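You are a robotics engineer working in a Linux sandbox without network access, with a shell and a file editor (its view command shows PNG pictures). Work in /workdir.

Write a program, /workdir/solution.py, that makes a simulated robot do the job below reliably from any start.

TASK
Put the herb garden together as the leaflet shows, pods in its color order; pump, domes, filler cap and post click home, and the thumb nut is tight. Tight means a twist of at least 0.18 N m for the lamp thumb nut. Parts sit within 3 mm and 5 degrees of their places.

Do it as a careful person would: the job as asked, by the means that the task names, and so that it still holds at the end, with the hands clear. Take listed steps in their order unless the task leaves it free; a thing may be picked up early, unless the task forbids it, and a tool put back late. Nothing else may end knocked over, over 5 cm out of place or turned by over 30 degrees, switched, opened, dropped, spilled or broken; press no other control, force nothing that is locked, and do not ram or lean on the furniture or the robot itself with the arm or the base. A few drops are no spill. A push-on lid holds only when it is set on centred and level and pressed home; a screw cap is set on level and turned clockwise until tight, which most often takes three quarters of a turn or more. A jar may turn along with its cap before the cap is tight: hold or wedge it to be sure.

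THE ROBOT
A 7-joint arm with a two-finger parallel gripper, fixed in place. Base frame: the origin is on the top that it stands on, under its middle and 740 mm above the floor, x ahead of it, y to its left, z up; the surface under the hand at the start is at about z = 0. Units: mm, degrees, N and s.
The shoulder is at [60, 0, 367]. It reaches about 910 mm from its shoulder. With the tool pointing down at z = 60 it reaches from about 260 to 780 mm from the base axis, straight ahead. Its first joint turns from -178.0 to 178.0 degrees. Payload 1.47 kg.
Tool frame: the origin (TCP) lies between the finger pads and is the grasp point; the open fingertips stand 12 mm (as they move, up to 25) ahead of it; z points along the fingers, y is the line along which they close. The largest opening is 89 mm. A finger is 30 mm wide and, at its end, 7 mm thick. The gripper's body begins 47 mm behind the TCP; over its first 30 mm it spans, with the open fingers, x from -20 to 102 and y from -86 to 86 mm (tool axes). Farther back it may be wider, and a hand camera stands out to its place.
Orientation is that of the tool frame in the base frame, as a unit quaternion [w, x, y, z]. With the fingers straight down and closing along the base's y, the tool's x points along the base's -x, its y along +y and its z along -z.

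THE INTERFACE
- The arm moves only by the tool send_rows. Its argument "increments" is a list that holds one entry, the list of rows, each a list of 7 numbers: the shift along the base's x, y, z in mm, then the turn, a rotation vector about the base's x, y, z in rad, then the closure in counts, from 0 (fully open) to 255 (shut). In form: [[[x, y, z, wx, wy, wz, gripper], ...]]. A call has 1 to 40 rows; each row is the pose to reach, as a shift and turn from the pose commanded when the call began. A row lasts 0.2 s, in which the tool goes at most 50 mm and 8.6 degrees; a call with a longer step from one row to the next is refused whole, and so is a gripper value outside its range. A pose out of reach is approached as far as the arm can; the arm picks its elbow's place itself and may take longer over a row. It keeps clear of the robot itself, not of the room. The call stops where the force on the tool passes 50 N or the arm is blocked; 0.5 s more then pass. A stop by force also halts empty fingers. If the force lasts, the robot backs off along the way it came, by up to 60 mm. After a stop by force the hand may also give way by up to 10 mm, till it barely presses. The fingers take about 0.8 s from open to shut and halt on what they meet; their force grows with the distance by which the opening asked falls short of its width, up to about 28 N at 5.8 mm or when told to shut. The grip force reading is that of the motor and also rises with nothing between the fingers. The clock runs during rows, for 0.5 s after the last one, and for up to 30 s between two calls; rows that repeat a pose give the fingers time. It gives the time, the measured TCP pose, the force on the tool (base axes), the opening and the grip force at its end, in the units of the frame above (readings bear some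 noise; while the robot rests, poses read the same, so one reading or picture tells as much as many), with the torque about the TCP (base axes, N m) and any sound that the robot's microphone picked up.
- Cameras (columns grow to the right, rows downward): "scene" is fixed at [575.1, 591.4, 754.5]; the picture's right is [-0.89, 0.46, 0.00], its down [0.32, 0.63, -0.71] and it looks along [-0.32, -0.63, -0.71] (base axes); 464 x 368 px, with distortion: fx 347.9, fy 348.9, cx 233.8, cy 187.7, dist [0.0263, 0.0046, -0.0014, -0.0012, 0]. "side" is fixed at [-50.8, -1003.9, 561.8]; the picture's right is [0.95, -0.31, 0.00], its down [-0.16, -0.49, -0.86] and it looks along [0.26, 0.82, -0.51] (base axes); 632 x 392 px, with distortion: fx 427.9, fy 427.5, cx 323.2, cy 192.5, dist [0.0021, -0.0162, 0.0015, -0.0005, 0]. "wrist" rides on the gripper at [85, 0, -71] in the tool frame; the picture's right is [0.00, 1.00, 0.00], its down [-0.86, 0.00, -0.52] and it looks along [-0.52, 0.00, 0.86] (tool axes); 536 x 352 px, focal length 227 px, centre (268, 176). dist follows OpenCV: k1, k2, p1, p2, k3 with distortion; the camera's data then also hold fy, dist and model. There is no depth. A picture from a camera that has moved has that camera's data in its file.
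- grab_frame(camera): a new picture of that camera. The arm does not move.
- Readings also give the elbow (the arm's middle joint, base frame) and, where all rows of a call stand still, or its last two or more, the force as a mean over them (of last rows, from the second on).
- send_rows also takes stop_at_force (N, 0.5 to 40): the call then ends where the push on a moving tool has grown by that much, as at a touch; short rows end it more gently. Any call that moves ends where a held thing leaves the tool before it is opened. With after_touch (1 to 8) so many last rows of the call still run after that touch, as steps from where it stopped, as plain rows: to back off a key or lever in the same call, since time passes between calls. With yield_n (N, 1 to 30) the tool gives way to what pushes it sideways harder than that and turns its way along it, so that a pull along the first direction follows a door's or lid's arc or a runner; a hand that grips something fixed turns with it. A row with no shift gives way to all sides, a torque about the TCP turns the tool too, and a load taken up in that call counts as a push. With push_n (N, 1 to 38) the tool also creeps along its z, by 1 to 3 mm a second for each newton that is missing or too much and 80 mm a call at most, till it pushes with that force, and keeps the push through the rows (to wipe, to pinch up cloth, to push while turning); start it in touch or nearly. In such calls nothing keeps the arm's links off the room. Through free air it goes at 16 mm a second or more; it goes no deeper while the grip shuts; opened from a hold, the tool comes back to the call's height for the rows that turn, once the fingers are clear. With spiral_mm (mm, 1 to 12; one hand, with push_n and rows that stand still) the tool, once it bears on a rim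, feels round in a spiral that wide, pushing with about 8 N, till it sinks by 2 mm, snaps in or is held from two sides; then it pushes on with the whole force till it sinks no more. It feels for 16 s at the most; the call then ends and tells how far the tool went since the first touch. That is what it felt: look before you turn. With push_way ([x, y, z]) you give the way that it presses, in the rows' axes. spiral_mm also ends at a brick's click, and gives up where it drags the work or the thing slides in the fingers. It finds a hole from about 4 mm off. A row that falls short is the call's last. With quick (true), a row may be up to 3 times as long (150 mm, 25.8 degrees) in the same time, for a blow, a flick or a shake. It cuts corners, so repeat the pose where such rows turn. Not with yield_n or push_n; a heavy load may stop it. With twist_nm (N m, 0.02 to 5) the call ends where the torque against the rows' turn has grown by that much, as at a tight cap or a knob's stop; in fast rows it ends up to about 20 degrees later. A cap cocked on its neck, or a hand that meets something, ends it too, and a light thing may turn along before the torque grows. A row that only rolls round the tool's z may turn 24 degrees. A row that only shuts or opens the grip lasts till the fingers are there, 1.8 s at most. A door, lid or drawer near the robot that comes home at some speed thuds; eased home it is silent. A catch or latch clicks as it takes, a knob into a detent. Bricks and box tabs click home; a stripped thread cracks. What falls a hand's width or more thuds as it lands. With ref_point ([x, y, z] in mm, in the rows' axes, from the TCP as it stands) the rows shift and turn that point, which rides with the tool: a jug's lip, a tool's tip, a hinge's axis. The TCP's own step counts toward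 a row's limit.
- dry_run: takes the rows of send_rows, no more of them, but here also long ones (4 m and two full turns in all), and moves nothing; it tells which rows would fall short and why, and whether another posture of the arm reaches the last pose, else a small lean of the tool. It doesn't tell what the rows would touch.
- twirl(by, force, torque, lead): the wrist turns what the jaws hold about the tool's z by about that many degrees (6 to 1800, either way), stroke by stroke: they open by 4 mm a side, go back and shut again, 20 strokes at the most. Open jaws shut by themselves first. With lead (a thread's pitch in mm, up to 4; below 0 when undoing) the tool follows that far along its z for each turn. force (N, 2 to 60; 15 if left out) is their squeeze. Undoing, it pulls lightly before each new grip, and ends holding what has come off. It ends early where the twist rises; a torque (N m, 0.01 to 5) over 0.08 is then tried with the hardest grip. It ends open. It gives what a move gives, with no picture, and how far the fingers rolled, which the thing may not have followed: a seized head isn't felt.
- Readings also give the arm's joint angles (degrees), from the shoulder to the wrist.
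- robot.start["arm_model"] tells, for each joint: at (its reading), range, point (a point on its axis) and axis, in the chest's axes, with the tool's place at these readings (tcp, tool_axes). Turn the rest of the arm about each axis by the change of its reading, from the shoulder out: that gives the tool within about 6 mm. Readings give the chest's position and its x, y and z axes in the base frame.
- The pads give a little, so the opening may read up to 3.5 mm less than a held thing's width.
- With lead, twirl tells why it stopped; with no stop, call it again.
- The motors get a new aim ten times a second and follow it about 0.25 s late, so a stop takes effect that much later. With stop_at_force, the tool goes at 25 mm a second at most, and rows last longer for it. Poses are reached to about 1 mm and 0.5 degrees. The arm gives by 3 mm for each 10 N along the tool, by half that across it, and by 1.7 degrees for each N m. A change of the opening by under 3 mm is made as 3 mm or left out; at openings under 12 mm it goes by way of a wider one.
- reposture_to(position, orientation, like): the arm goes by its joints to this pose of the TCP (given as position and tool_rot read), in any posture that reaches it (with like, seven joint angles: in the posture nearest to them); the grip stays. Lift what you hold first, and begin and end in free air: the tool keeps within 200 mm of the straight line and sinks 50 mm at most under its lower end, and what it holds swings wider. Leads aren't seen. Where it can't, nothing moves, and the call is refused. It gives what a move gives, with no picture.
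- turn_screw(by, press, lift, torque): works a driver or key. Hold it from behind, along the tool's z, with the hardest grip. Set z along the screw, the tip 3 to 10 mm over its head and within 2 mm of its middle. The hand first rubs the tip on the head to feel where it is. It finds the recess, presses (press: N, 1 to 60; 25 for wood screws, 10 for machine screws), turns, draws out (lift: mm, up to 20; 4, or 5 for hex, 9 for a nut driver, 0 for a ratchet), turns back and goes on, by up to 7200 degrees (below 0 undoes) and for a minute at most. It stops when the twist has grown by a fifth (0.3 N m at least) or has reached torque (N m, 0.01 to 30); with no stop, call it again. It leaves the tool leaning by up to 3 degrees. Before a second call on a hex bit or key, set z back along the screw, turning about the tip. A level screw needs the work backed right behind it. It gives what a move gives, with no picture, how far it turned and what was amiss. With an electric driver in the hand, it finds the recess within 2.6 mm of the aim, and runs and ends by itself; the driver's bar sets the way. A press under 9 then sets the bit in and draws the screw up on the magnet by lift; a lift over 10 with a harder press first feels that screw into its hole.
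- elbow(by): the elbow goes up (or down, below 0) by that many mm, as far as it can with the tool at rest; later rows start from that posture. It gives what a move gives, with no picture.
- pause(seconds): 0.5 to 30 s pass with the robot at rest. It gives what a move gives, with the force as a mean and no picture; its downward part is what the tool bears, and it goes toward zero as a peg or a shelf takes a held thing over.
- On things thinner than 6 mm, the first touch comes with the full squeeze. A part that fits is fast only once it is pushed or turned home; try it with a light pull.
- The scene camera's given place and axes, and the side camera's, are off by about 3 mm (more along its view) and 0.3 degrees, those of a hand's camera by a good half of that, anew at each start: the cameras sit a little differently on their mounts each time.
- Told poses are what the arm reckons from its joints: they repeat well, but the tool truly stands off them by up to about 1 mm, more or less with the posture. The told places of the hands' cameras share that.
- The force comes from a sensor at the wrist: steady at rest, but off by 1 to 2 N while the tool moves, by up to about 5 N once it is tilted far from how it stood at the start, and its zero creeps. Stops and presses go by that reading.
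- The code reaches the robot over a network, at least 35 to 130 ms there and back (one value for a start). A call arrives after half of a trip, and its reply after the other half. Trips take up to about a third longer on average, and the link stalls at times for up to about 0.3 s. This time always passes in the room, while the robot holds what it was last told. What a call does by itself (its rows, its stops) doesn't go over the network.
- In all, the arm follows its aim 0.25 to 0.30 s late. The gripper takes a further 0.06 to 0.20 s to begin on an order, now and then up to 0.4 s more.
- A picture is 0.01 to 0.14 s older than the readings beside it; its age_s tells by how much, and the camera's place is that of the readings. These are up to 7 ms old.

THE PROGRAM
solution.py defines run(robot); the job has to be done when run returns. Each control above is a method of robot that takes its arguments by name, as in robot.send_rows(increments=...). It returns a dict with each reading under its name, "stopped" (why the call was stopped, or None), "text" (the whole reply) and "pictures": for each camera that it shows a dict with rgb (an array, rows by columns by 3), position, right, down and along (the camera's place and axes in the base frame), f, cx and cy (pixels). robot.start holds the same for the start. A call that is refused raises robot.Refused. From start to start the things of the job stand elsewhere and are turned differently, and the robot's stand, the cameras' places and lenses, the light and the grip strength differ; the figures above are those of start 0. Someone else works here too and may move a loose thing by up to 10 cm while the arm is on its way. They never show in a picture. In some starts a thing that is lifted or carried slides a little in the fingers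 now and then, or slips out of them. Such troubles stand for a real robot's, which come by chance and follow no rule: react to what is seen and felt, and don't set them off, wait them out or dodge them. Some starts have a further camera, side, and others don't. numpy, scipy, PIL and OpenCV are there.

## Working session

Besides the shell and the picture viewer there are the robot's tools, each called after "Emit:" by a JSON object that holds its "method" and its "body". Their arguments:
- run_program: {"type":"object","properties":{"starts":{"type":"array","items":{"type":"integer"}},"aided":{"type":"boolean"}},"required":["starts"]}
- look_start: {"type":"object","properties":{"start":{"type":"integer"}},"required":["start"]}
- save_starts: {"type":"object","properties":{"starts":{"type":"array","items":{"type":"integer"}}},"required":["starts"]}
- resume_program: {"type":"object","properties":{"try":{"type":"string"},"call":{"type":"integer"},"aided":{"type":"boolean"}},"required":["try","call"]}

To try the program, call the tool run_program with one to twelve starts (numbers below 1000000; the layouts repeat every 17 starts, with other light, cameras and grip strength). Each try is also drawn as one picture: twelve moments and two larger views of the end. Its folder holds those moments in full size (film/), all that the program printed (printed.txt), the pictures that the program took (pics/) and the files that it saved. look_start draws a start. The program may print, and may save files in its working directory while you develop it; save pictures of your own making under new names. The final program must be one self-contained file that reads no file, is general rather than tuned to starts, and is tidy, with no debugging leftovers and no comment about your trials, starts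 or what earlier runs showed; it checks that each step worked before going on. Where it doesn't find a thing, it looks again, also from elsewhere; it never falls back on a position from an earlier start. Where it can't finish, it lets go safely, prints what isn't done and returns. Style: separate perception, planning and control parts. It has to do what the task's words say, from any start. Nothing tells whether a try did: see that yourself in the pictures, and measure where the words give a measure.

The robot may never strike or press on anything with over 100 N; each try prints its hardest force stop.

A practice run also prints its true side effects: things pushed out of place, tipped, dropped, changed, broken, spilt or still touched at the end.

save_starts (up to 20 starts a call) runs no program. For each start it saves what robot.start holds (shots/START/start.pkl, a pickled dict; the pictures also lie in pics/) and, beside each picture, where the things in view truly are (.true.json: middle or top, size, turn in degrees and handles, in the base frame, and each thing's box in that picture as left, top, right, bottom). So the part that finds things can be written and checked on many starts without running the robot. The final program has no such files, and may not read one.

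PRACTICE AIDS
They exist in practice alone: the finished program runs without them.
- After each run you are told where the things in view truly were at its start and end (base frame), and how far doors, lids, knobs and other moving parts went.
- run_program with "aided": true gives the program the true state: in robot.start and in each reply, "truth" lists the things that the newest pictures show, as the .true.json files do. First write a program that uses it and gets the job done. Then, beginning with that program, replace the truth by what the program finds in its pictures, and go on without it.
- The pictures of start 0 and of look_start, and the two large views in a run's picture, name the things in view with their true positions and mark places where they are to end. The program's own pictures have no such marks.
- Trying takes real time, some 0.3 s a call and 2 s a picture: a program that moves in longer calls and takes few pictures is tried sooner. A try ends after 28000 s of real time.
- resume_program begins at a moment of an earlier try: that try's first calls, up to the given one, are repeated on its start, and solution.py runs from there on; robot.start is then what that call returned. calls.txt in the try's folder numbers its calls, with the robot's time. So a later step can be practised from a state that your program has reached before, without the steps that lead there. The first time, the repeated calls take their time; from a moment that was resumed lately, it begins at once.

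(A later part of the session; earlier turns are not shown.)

View /workdir/v/a.png

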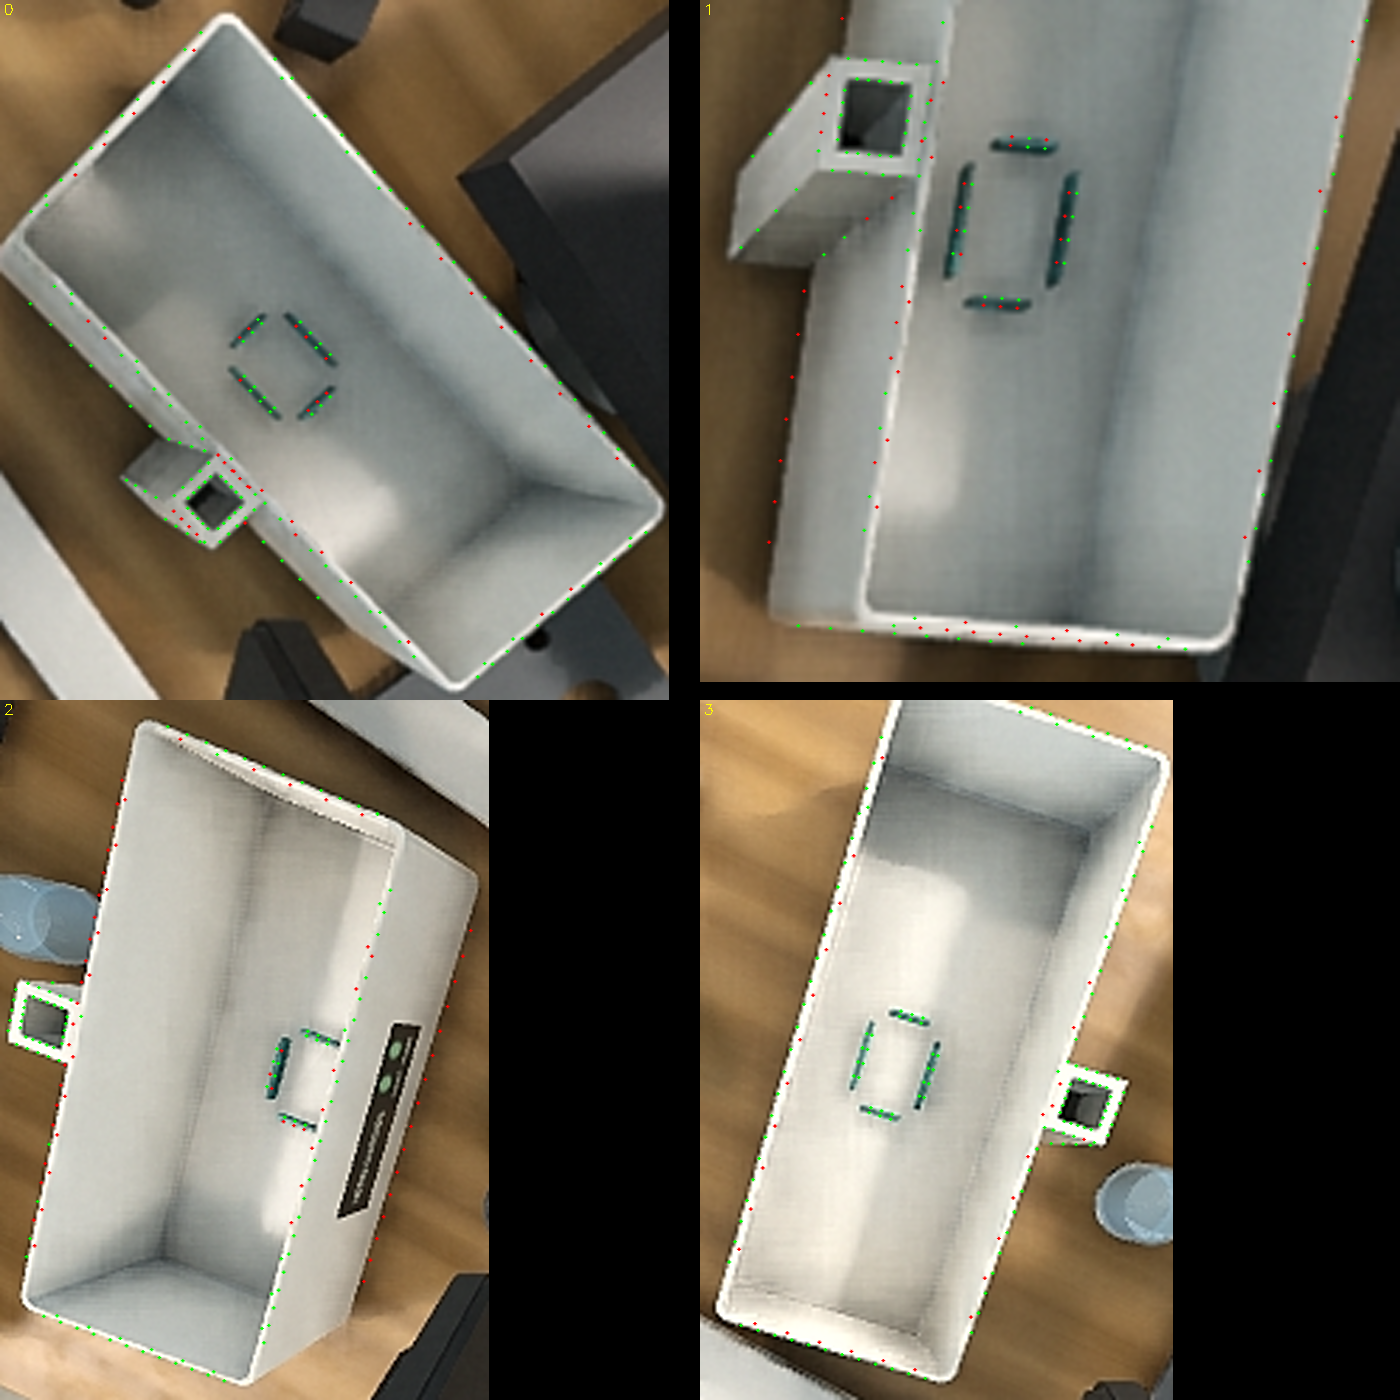

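```bash
cd /workdir && ls -la . src
```

```text
.:
total 248
drwxr-xr-x  9 agent agent  4096 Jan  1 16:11 .
drwxr-xr-x 22 root  root   4096 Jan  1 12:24 ..
-rw-r--r--  1 agent agent   330 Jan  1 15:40 build.py
-rw-r--r--  1 agent agent  2169 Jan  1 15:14 cs.py
-rw-r--r--  1 agent agent  2292 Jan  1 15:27 dev.py
-rw-r--r--  1 agent agent  1535 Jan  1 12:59 ex.py
-rw-r--r--  1 agent agent  1884 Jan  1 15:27 ex2.py
-rw-r--r--  1 agent agent  1441 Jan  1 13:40 ex3.py
-rw-r--r--  1 agent agent  2066 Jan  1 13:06 m1.py
-rw-r--r--  1 agent agent  3789 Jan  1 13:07 m2.py
-rw-r--r--  1 agent agent  2296 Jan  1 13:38 m3.py
-rw-r--r--  1 agent agent  1577 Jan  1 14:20 m4.py
-rw-r--r--  1 agent agent   935 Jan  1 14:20 m5.py
-rw-r--r--  1 agent agent   612 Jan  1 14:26 m6.py
-rw-r--r--  1 agent agent  2801 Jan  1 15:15 m7.py
-rw-r--r--  1 agent agent   569 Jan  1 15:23 m8.py
-rw-r--r--  1 agent agent  3221 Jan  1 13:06 meas.py
-rw-r--r--  1 agent agent   804 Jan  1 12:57 mont.py
-rw-r--r--  1 agent agent   803 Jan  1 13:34 o1.py
drwxr-xr-x  2 agent agent  4096 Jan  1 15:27 old
-rw-r--r--  1 agent agent  3308 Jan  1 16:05 pd.py
drwxr-xr-x  2 agent agent  4096 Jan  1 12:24 pics
drwxr-xr-x 42 agent agent  4096 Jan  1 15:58 runs
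drwxr-xr-x 19 agent agent  4096 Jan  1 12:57 shots
-rw-r--r--  1 agent agent 65659 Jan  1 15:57 solution.py
drwxr-xr-x  2 agent agent  4096 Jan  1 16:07 src
drwxr-xr-x  3 agent agent  4096 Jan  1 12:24 start0
-rw-r--r--  1 agent agent   557 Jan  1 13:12 t1.py
-rw-r--r--  1 agent agent  2760 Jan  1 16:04 t10.py
-rw-r--r--  1 agent agent   749 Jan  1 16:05 t11.py
-rw-r--r--  1 agent agent  1210 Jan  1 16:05 t12.py
-rw-r--r--  1 agent agent   268 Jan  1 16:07 t13.py
-rw-r--r--  1 agent agent   542 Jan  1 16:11 t14.py
-rw-r--r--  1 agent agent  1645 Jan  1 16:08 t2.py
-rw-r--r--  1 agent agent   366 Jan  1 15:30 t3.py
-rw-r--r--  1 agent agent   860 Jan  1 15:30 t4.py
-rw-r--r--  1 agent agent   603 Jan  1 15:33 t5.py
-rw-r--r--  1 agent agent   671 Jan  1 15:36 t6.py
-rw-r--r--  1 agent agent   585 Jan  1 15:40 t7.py
-rw-r--r--  1 agent agent   362 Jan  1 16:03 t8.py
-rw-r--r--  1 agent agent   602 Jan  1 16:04 t9.py
-rw-r--r--  1 agent agent   263 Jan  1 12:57 up.py
drwxr-xr-x  2 agent agent  4096 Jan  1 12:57 v
-rw-r--r--  1 agent agent  1092 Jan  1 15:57 x_survey.py

src:
total 100
drwxr-xr-x 2 agent agent  4096 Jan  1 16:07 .
drwxr-xr-x 9 agent agent  4096 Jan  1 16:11 ..
-rw-r--r-- 1 agent agent   633 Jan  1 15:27 a_head.py
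-rw-r--r-- 1 agent agent  9107 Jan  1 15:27 b_geom.py
-rw-r--r-- 1 agent agent  9737 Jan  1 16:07 b_kit.py
-rw-r--r-- 1 agent agent 21832 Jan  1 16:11 c_perc.py
-rw-r--r-- 1 agent agent  7904 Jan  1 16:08 c_scene.py
-rw-r--r-- 1 agent agent  5314 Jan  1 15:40 d_kin.py
-rw-r--r-- 1 agent agent 15206 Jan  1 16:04 e_plan.py
-rw-r--r-- 1 agent agent  5596 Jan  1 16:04 f_ctrl.py
```

```bash
cd /workdir && cat src/a_head.py src/b_geom.py src/b_kit.py
```

```text
"""Assembles the herb garden kit as its leaflet shows.

Parts of this file:
  1. geometry    poses and the shapes of the kit's parts
  2. perception  finding and measuring parts in the hand camera's pictures
  3. planning    arm kinematics, collision checks, choice of grasps and views
  4. control     moves, grips and guarded pushes
  5. job         the leaflet's steps, each with its check

Units are mm and N; angles are in degrees unless a name says otherwise.
A pose is a 4 x 4 matrix in the robot's base frame.
"""
import functools
import itertools

import cv2
import numpy as np
from scipy.spatial.transform import Rotation


# =============================================================================
# 1. Geometry
# =============================================================================

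UP = np.array([0.0, 0.0, 1.0])


def turn(axis, degrees):
    """Rotation matrix about one of the axes 'x', 'y', 'z'."""
    c, s = np.cos(np.radians(degrees)), np.sin(np.radians(degrees))
    i, j = {"x": (1, 2), "y": (2, 0), "z": (0, 1)}[axis]
    rot = np.eye(3)
    rot[i, i], rot[i, j], rot[j, i], rot[j, j] = c, -s, s, c
    return rot


def pose(place=(0, 0, 0), rot=None):
    out = np.eye(4)
    out[:3, 3] = place
    if rot is not None:
        out[:3, :3] = rot
    return out


def upright(x, y, z=0.0, yaw=0.0):
    return pose((x, y, z), turn("z", yaw))


def inverse(frame):
    return pose(-frame[:3, :3].T @ frame[:3, 3], frame[:3, :3].T)


def carry(frame, points):
    """Points given in a frame, expressed in that frame's parent."""
    return np.asarray(points, float) @ frame[:3, :3].T + frame[:3, 3]


def shifted(frame, by):
    return pose(frame[:3, 3] + by, frame[:3, :3])


def raised(frame, height):
    return shifted(frame, height * UP)


def nudge(twist):
    """Small motion from three shifts (mm) and a rotation vector (degrees)."""
    return pose(twist[:3], cv2.Rodrigues(np.radians(np.asarray(twist[3:6], float)))[0])


def rotvec(rot):
    return Rotation.from_matrix(rot).as_rotvec()


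def yaw_of(frame):
    return float(np.degrees(np.arctan2(frame[1, 0], frame[0, 0])))


def lean_of(frame):
    return float(np.degrees(np.arccos(np.clip(frame[2, 2], -1, 1))))


def wrap(angle, period=360.0):
    return (angle + period / 2) % period - period / 2


def unit(vectors):
    return vectors / np.maximum(np.linalg.norm(vectors, axis=-1, keepdims=True), 1e-9)


def apart(a, b):
    """Level distance between two poses."""
    return float(np.linalg.norm(a[:2, 3] - b[:2, 3]))


def span(low, high, step):
    """Evenly spaced values from low to high, at most a step apart."""
    return np.linspace(low, high, int(np.ceil((high - low) / step - 1e-9)) + 1)


class Shape:
    """A thing's model: solids that hide and block, and edges that show in pictures."""

    def __init__(self):
        self.boxes = []     # (middle, half sizes, paint)
        self.cones = []     # (x, y, r0, z0, r1, z1, paint), upright frustums
        self.limbs = []     # the cones whose outline counts as an edge
        self.bores = []     # (x, y, radius, z), mouths of holes
        self.points = np.zeros((0, 3))
        self.tangents = np.zeros((0, 3))
        self.paint = None

    def painted(self, paint):
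        """Sets the paint of the solids that follow."""
        self.paint = paint
        return self

    def box(self, length, width, z0, z1, x=0.0, y=0.0):
        self.boxes.append((np.array([x, y, (z0 + z1) / 2]), np.array([length, width, z1 - z0]) / 2, self.paint))
        return self

    def cone(self, r0, z0, r1, z1, x=0.0, y=0.0, limb=0):
        self.cones.append((x, y, r0, z0, r1, z1, self.paint))
        if limb:
            self.limbs.append((x, y, r0, z0, r1, z1, limb))
        return self

    def bore(self, radius, z, x=0.0, y=0.0):
        self.bores.append((x, y, radius, z))
        return self

    def _add_edge(self, points, tangents):
        self.points = np.vstack([self.points, points])
        self.tangents = np.vstack([self.tangents, np.broadcast_to(tangents, points.shape)])
        return self

    def line(self, a, b, count=8):
        a, b = np.array(a, float), np.array(b, float)
        along = 0.08 + 0.84 * (np.arange(count)[:, None] + 0.5) / count
        return self._add_edge(a + along * (b - a), unit(b - a))

    def frame(self, length, width, z, x=0.0, y=0.0, counts=(5, 5)):
        """The four edges of a level rectangle."""
        a, b = length / 2, width / 2
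        for s in (-1, 1):
            self.line((x - a, y + s * b, z), (x + a, y + s * b, z), counts[0])
            self.line((x + s * a, y - b, z), (x + s * a, y + b, z), counts[1])
        return self

    def corners(self, length, width, z0, z1, x=0.0, y=0.0, count=4):
        """The four upright edges of a box."""
        for a, b in itertools.product((-length / 2, length / 2), (-width / 2, width / 2)):
            self.line((x + a, y + b, z0), (x + a, y + b, z1), count)
        return self

    def ring(self, radius, z, x=0.0, y=0.0, count=32):
        angle = 2 * np.pi * (np.arange(count) + 0.5) / count
        c, s, zero = np.cos(angle), np.sin(angle), np.zeros(count)
        return self._add_edge(np.c_[x + radius * c, y + radius * s, zero + z], np.c_[-s, c, zero])

    def outline(self, eye):
        """Edge points and tangents for an eye at the given place in the thing's frame."""
        points, tangents = [self.points], [self.tangents]
        for x, y, r0, z0, r1, z1, count in self.limbs:
            away = max(np.hypot(eye[0] - x, eye[1] - y), 1e-6)
            cosine = (r0 + (r1 - r0) / (z1 - z0) * (eye[2] - z0)) / away
            along = (np.arange(count)[:, None] + 0.5) / count
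            for side in (-1, 1) if abs(cosine) < 1 else ():
                angle = np.arctan2(eye[1] - y, eye[0] - x) + side * np.arccos(cosine)
                c, s = np.cos(angle), np.sin(angle)
                a, b = np.array([x + r0 * c, y + r0 * s, z0]), np.array([x + r1 * c, y + r1 * s, z1])
                points.append(a + along * (b - a))
                tangents.append(np.tile(unit(b - a), (count, 1)))
        return np.vstack(points), np.vstack(tangents)

    def skin(self, step):
        """Points on the solids' surfaces, about a step apart, and the paint of each."""
        patches = []
        for middle, half, paint in self.boxes:
            grid = np.stack(np.meshgrid(*(span(-h, h, step) for h in half)), axis=-1).reshape(-1, 3)
            patches.append((middle + grid[(np.abs(grid) > half - 1e-6).any(axis=1)], paint))
        for x, y, r0, z0, r1, z1, paint in self.cones:
            levels = span(z0, z1, step)
            circles = list(zip(np.interp(levels, (z0, z1), (r0, r1)), levels))
            circles += [(r, z) for rim, z in ((r0, z0), (r1, z1)) for r in span(0, rim, step)[:-1]]
            for radius, z in circles:
                angle = span(0, 2 * np.pi, min(step / max(radius, 1e-6), 0.8))[:-1] if radius else np.zeros(1)
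                patches.append((np.c_[x + radius * np.cos(angle), y + radius * np.sin(angle), z + 0 * angle], paint))
        points = np.vstack([patch for patch, _ in patches])
        paints = np.array([paint for patch, paint in patches for _ in patch], object)
        outside = self.distance(points) > -0.3
        return points[outside], paints[outside]

    def hides(self, points, eye, grow=-0.3):
        """Which of the points (in the thing's frame) this shape hides from the eye."""
        way = eye - points
        way = np.where(np.abs(way) < 1e-9, 1e-9, way)
        hidden = np.zeros(len(points), bool)
        for middle, half, _ in self.boxes:
            a, b = (middle - half - grow - points) / way, (middle + half + grow - points) / way
            first, last = np.minimum(a, b).max(axis=1), np.maximum(a, b).min(axis=1)
            hidden |= np.maximum(first, 0) < np.minimum(last, 1)
        for x, y, r0, z0, r1, z1, _ in self.cones:
            a, b = (z0 - grow - points[:, 2]) / way[:, 2], (z1 + grow - points[:, 2]) / way[:, 2]
            first, last = np.maximum(np.minimum(a, b), 0), np.minimum(np.maximum(a, b), 1)
            slope = (r1 - r0) / (z1 - z0)
            radius, widen = r0 + grow + slope * (points[:, 2] - z0), slope * way[:, 2]
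            off = points[:, :2] - (x, y)
            square = (way[:, :2] ** 2).sum(axis=1) - widen ** 2
            linear = (off * way[:, :2]).sum(axis=1) - radius * widen
            rest = (off ** 2).sum(axis=1) - radius ** 2
            deepest = np.clip(-linear / np.where(np.abs(square) < 1e-9, 1e-9, square), first, last)
            for t in (first, last, deepest):
                hidden |= (first < last) & (square * t * t + 2 * linear * t + rest < 0)
        return hidden

    def distance(self, points):
        """Distance of points (in the thing's frame) from the solids, below 0 inside."""
        beyond = [np.abs(points - middle) - half for middle, half, _ in self.boxes]
        for x, y, r0, z0, r1, z1, _ in self.cones:
            radius = np.interp(points[:, 2], (z0, z1), (r0, r1))
            beyond.append(np.c_[np.hypot(points[:, 0] - x, points[:, 1] - y) - radius,
                                np.abs(points[:, 2] - (z0 + z1) / 2) - (z1 - z0) / 2])
        return np.min([np.linalg.norm(np.maximum(out, 0), axis=1) + np.minimum(out.max(axis=1), 0)
                       for out in beyond], axis=0)

    def bounds(self):
        """Lowest and highest corner of the box round all solids."""
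        corners = [middle + s * half for middle, half, _ in self.boxes for s in (-1, 1)]
        for x, y, r0, z0, r1, z1, _ in self.cones:
            r = max(r0, r1)
            corners += [(x - r, y - r, z0), (x + r, y + r, z1)]
        return np.min(corners, axis=0), np.max(corners, axis=0)


class Kind:
    """A sort of thing: its shape, its symmetry, and where the fingers may take it.

    period  turn about its z after which it looks the same (0 if it is round)
    bands   (heading, width, x, y, lowest, highest): the jaws close to that width across that
            heading, on the line x, y between those heights
    rests   its poses at rest on a level top, the proper one first
    """

    def __init__(self, name, shape, period=360, bands=(), stance=np.eye(4)):
        self.name, self.shape, self.period, self.bands, self.rests = name, shape, period, bands, [stance]
        self.low, self.high = shape.bounds()
        self.middle = (self.low + self.high) / 2
        self.radius = float(np.linalg.norm(self.high - self.low)) / 2

    def skin(self):
        return self.shape.skin(np.clip(self.radius / 8, 5, 14))[0]

    def spins(self):
        """The turns about its z that leave it the same."""
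        return [upright(0, 0, 0, yaw) for yaw in np.arange(0, 360, self.period or 15)]


class Thing:
    """A thing of some kind at some pose."""

    def __init__(self, kind, frame):
        self.kind, self.pose = kind, frame

    @property
    def middle(self):
        return carry(self.pose, self.kind.middle)

    def distance(self, points):
        return self.kind.shape.distance(carry(inverse(self.pose), points))

    def hides(self, points, eye, grow=-0.3):
        back = inverse(self.pose)
        return self.kind.shape.hides(carry(back, points), carry(back, eye), grow)


POD_PLACES = (-108.0, -36.0, 36.0, 108.0)
POD_ROW, FRONT_ROW, SOCKET = 22.0, -35.0, 81.0
POLE = np.array([-110.0, 175.0])
POD_COLOURS = ("green", "purple", "yellow", "red")


def tank_shape():
    shape = Shape().painted("white").box(310, 130, 0, 11).box(32, 32, 0, 86, y=SOCKET).bore(10, 86, y=SOCKET)
    for s in (-1, 1):
        shape.box(310, 3, 0, 88, y=s * 63.5).box(3, 130, 0, 88, x=s * 153.5)
    shape.painted(None)
    for s in (-1, 1):
        shape.box(39, 3, 11, 17.4, y=s * 20 - 5).frame(39, 3, 17.4, y=s * 20 - 5, counts=(4, 0))
        shape.box(3, 23.4, 11, 17.4, s * 28.1, -5).frame(3, 23.4, 17.4, s * 28.1, -5, counts=(0, 3))
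    shape.frame(310, 130, 88, counts=(24, 12)).frame(304, 124, 88, counts=(12, 6)).frame(310, 130, 0, counts=(16, 8))
    return shape.frame(32, 32, 86, y=SOCKET).frame(21, 21, 86, y=SOCKET).corners(32, 32, 0, 86, y=SOCKET)


def deck_shape():
    shape = Shape().painted("grey").box(310, 130, 9, 13).box(60, 12, 13, 35, y=FRONT_ROW)
    shape.painted(None).box(300, 120, 0, 9)
    for x, y, radius in [(x, POD_ROW, 18.7) for x in POD_PLACES] + [(-108, FRONT_ROW, 6.8), (108, FRONT_ROW, 11.1)]:
        shape.bore(radius, 13, x, y).ring(radius, 13, x, y, count=int(radius + 8))
    return shape.frame(310, 130, 13, counts=(24, 12)).frame(59, 11, 35, y=FRONT_ROW, counts=(6, 2))


def lamp_shape():
    shape = Shape().painted("white").box(260, 48, 0, 16, y=-59).box(24, 20, 0, 16, y=-25.5).box(32, 32, 0, 24)
    shape.frame(259, 47, 15.5, y=-59, counts=(16, 6)).frame(259, 47, 0.5, y=-59, counts=(16, 6))
    return shape.bore(7, 24).frame(32, 32, 24).frame(15, 15, 24, counts=(4, 4)).frame(32, 32, 0).corners(32, 32, 0, 24)


def pump_shape():
    shape = Shape().painted("dark").box(52, 36, 0, 29).box(49, 33, 0, 30)
    shape.frame(51.2, 35.4, 29.4, counts=(10, 8)).frame(51.2, 35.4, 0.8, counts=(10, 8)).corners(51, 35, 0, 29)
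    return shape.painted("teal").cone(4.3, 30, 4.3, 40, limb=2).ring(4.2, 40, count=12)


def basket_shape():
    shape = Shape().painted("black").cone(14, 0, 18, 42, limb=8).cone(24.5, 42, 24.5, 45).cone(20, 45, 20, 57, limb=3)
    return shape.ring(14, 0).ring(24.5, 42, count=40).ring(24.5, 45, count=40).ring(19.4, 57.3).ring(16.8, 57.5)


def pod_shape(colour):
    shape = Shape().painted("brown").cone(11, 0, 14, 50, limb=10).ring(10.8, 0)
    return shape.painted(colour).cone(15, 50, 15, 64, limb=4).ring(15, 50).ring(15, 64)


def dome_shape():
    shape = Shape().painted("sky").cone(23.5, 0, 23.5, 22, limb=6).ring(23.5, 0, count=40)
    angles = np.radians(np.linspace(0, 80, 17))
    profile = np.c_[23.5 * np.cos(angles) ** 0.62, 22 + 16 * np.sin(angles) ** 0.62]
    for (r0, z0), (r1, z1) in zip(profile, profile[1:]):
        shape.limbs.append((0, 0, r0, z0, r1, z1, 1))
    return shape.cone(23.5, 22, 21.5, 31).cone(21.5, 31, 12, 37.3)


def cap_shape():
    shape = Shape().painted("blue").cone(10.5, 0, 10.5, 8.6, limb=2).cone(16, 8.6, 16, 21.8, limb=4)
    return shape.cone(16, 21.8, 14.2, 24).ring(10.5, 0, count=20).ring(16, 8.6).ring(16, 21.8).ring(14.2, 24)


def gauge_shape():
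    shape = Shape().cone(11, 60, 11, 63).painted("white").cone(6.3, 0, 6.3, 60, limb=12).cone(7.5, 63, 7.5, 88, limb=6)
    shape.ring(6.3, 0, count=16).ring(11, 60, count=24).ring(11, 63, count=24)
    return shape.painted("orange").cone(7.5, 88, 7.5, 98, limb=2).ring(7.5, 98, count=20)


def nut_shape():
    shape = Shape().painted("grey").cone(15, 0, 15, 18.7, limb=4).cone(15, 18.7, 12.1, 22)
    return shape.ring(15, 0).ring(15, 18.7).ring(12.1, 22)


def post_shape():
    shape = Shape().box(20, 20, 0, 200.5).box(14, 14, 201.5, 224.4)
    shape.painted("sky").box(20, 20, 200.5, 201.5).box(14, 14, 224.4, 225.4).cone(4.2, 225.4, 4.2, 236, limb=2)
    shape.corners(19.4, 19.4, 0, 201.5, count=20).frame(19.4, 19.4, 201.5).frame(19.4, 19.4, 0)
    return shape.corners(13.7, 13.7, 201.5, 225.4).frame(13.7, 13.7, 225.4, counts=(4, 4)).ring(4, 236, count=12)


def holder_shape():
    shape = Shape().box(120, 60, 0, 38, x=30).box(36, 36, 38, 62)
    shape.frame(120, 60, 38, x=30, counts=(12, 8)).frame(120, 60, 0, x=30, counts=(12, 8))
    return shape.corners(120, 60, 0, 38, x=30).frame(36, 36, 62).corners(36, 36, 38, 62, count=3)


def rack_shape():
    shape = Shape().box(232, 48, 0, 30)
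    for x in RACK_PLACES:
        shape.ring(13, 30, x, count=20).bore(13, 30, x)
    return shape.frame(232, 48, 30, counts=(16, 5)).frame(232, 48, 0, counts=(16, 5))


def stand_shape():
    """The robot's own plate, foot, column and pole."""
    shape = Shape().box(280, 350, 58, 100, y=45).cone(130, 0, 130, 22).cone(100, 22, 100, 58)
    return shape.cone(66, 100, 66, 430, x=60).cone(30, 100, 30, 1200, *POLE)


def fingertip(opening):
    """How far the fingertips stand ahead of the TCP."""
    return float(np.sqrt(55 ** 2 - (opening / 2 - 9) ** 2) - 30)


@functools.lru_cache(maxsize=None)
def gripper_kind(opening):
    """The gripper and its camera in the tool's frame, for an opening in whole mm."""
    shape, tip, inner = Shape(), fingertip(opening), opening / 2
    knuckle = max(inner + 42, 62)
    for s in (-1, 1):
        shape.box(30, 7.5, tip - 16, tip, y=s * (inner + 3.75)).box(30, 10, tip - 40, tip - 16, y=s * (inner + 5))
        shape.box(24, 22, tip - 62, tip - 38, y=s * (inner + 13)).box(20, 26, -66, tip - 58, y=s * (inner + 19))
    shape.box(18, 2 * knuckle, -80, -52).box(48, 104, -77, -47, x=3).box(74, 104, -150, -77)
    shape.box(24, 40, -125, -80, x=-46).box(50, 40, -112, -84, x=55)
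    return Kind("gripper", shape.box(36, 42, -105, -60, x=94))


def open_fingers_shape():
    """The edges of the fully open fingers that stand out against the background, in the tool's frame."""
    shape = Shape().box(74, 104, -150, -77)
    for s in (-1, 1):
        shape.line((-14, s * 44.2, -22), (-14, s * 44.2, 6)).line((-11, s * 44.45, 11), (9, s * 44.45, 11))
        shape.line((14, s * 53.65, -26), (14, s * 53.65, -8)).line((14, s * 47.3, 12), (14, s * 51, 12), 5)
    return shape


RACK_PLACES = (-88.5, -29.5, 29.5, 88.5)
RACK_FLOOR, HOLDER_FLOOR, GAUGE_FROM_POST = 5.0, 8.0, 65.0
LEAFLET_SIZE = (422.0, 302.0)

TANK = Kind("tank", tank_shape())
DECK = Kind("deck", deck_shape(), bands=[(heading, 12, 0, FRONT_ROW, 16, 35) for heading in (0, 180)])
LAMP = Kind("lamp", lamp_shape(), bands=[(heading, 32, 0, 0, 4, 24) for heading in (90, 270)])
PUMP = Kind("pump", pump_shape(), 180, [(0, 36, 0, 0, 15, 30), (90, 52, 0, 0, 12, 30)])
BASKET = Kind("basket", basket_shape(), 0, [(0, 40, 0, 0, 46.5, 57)])
PODS = {colour: Kind(colour + " pod", pod_shape(colour), 0, [(0, 30, 0, 0, 54.5, 64)]) for colour in POD_COLOURS}
DOME = Kind("dome", dome_shape(), 0, [(0, 47, 0, 0, 6, 24)])
GAUGE = Kind("gauge", gauge_shape(), 0, [(0, 15, 0, 0, 74, 98)], stance=upright(0, 0, HOLDER_FLOOR))
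CAP = Kind("filler cap", cap_shape(), 0, [(0, 32, 0, 0, 10.5, 22)])
POST = Kind("post", post_shape(), 90, [(0, 20, 0, 0, 178, 201)], stance=upright(0, 0, HOLDER_FLOOR))
NUT = Kind("thumb nut", nut_shape(), 0, [(0, 30, 0, 0, 4, 18)])
HOLDER = Kind("holder", holder_shape())
RACK = Kind("rack", rack_shape(), 180)
RACK_HOLE = Kind("hole", Shape().painted("hole").cone(13, 29.5, 13, 30).ring(13, 30), 0)
LEAFLET = Kind("leaflet", Shape().painted("print").box(*LEAFLET_SIZE, -3, 0).frame(*LEAFLET_SIZE, 0, counts=(30, 24)),
               stance=pose((0, 0, 134.5), turn("x", 60)))
LEAFLET_PROP = Kind("leaflet's prop", Shape().box(LEAFLET_SIZE[0], 45, 0, 266, y=97).box(LEAFLET_SIZE[0], 75, 0, 130, y=38))
WALL = Kind("wall", Shape().box(4000, 200, -100, 1500, y=100))
OPEN_FINGERS = Kind("fingers", open_fingers_shape())
STAND = Kind("stand", stand_shape())
TABLE = Kind("table", Shape().box(4000, 4000, -100, 0))

# How many there are of each kind.
KIT = {LEAFLET: 1, TANK: 1, DECK: 1, LAMP: 1, PUMP: 1, BASKET: 4, **{pod: 1 for pod in PODS.values()},
       DOME: 4, CAP: 1, NUT: 1, GAUGE: 1, POST: 1, RACK: 1, HOLDER: 1}
LARGE, SMALL = (LEAFLET, TANK, DECK, LAMP), (PUMP, BASKET, *PODS.values(), DOME, CAP, NUT)

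# Where the leaflet's fifth panel draws the pods' caps, on the sheet.
LEAFLET_PODS = np.array([(-169.0, 5.0, 0), (-155.3, 0.3, 0), (-141.6, -4.4, 0), (-127.9, -9.1, 0)])
```

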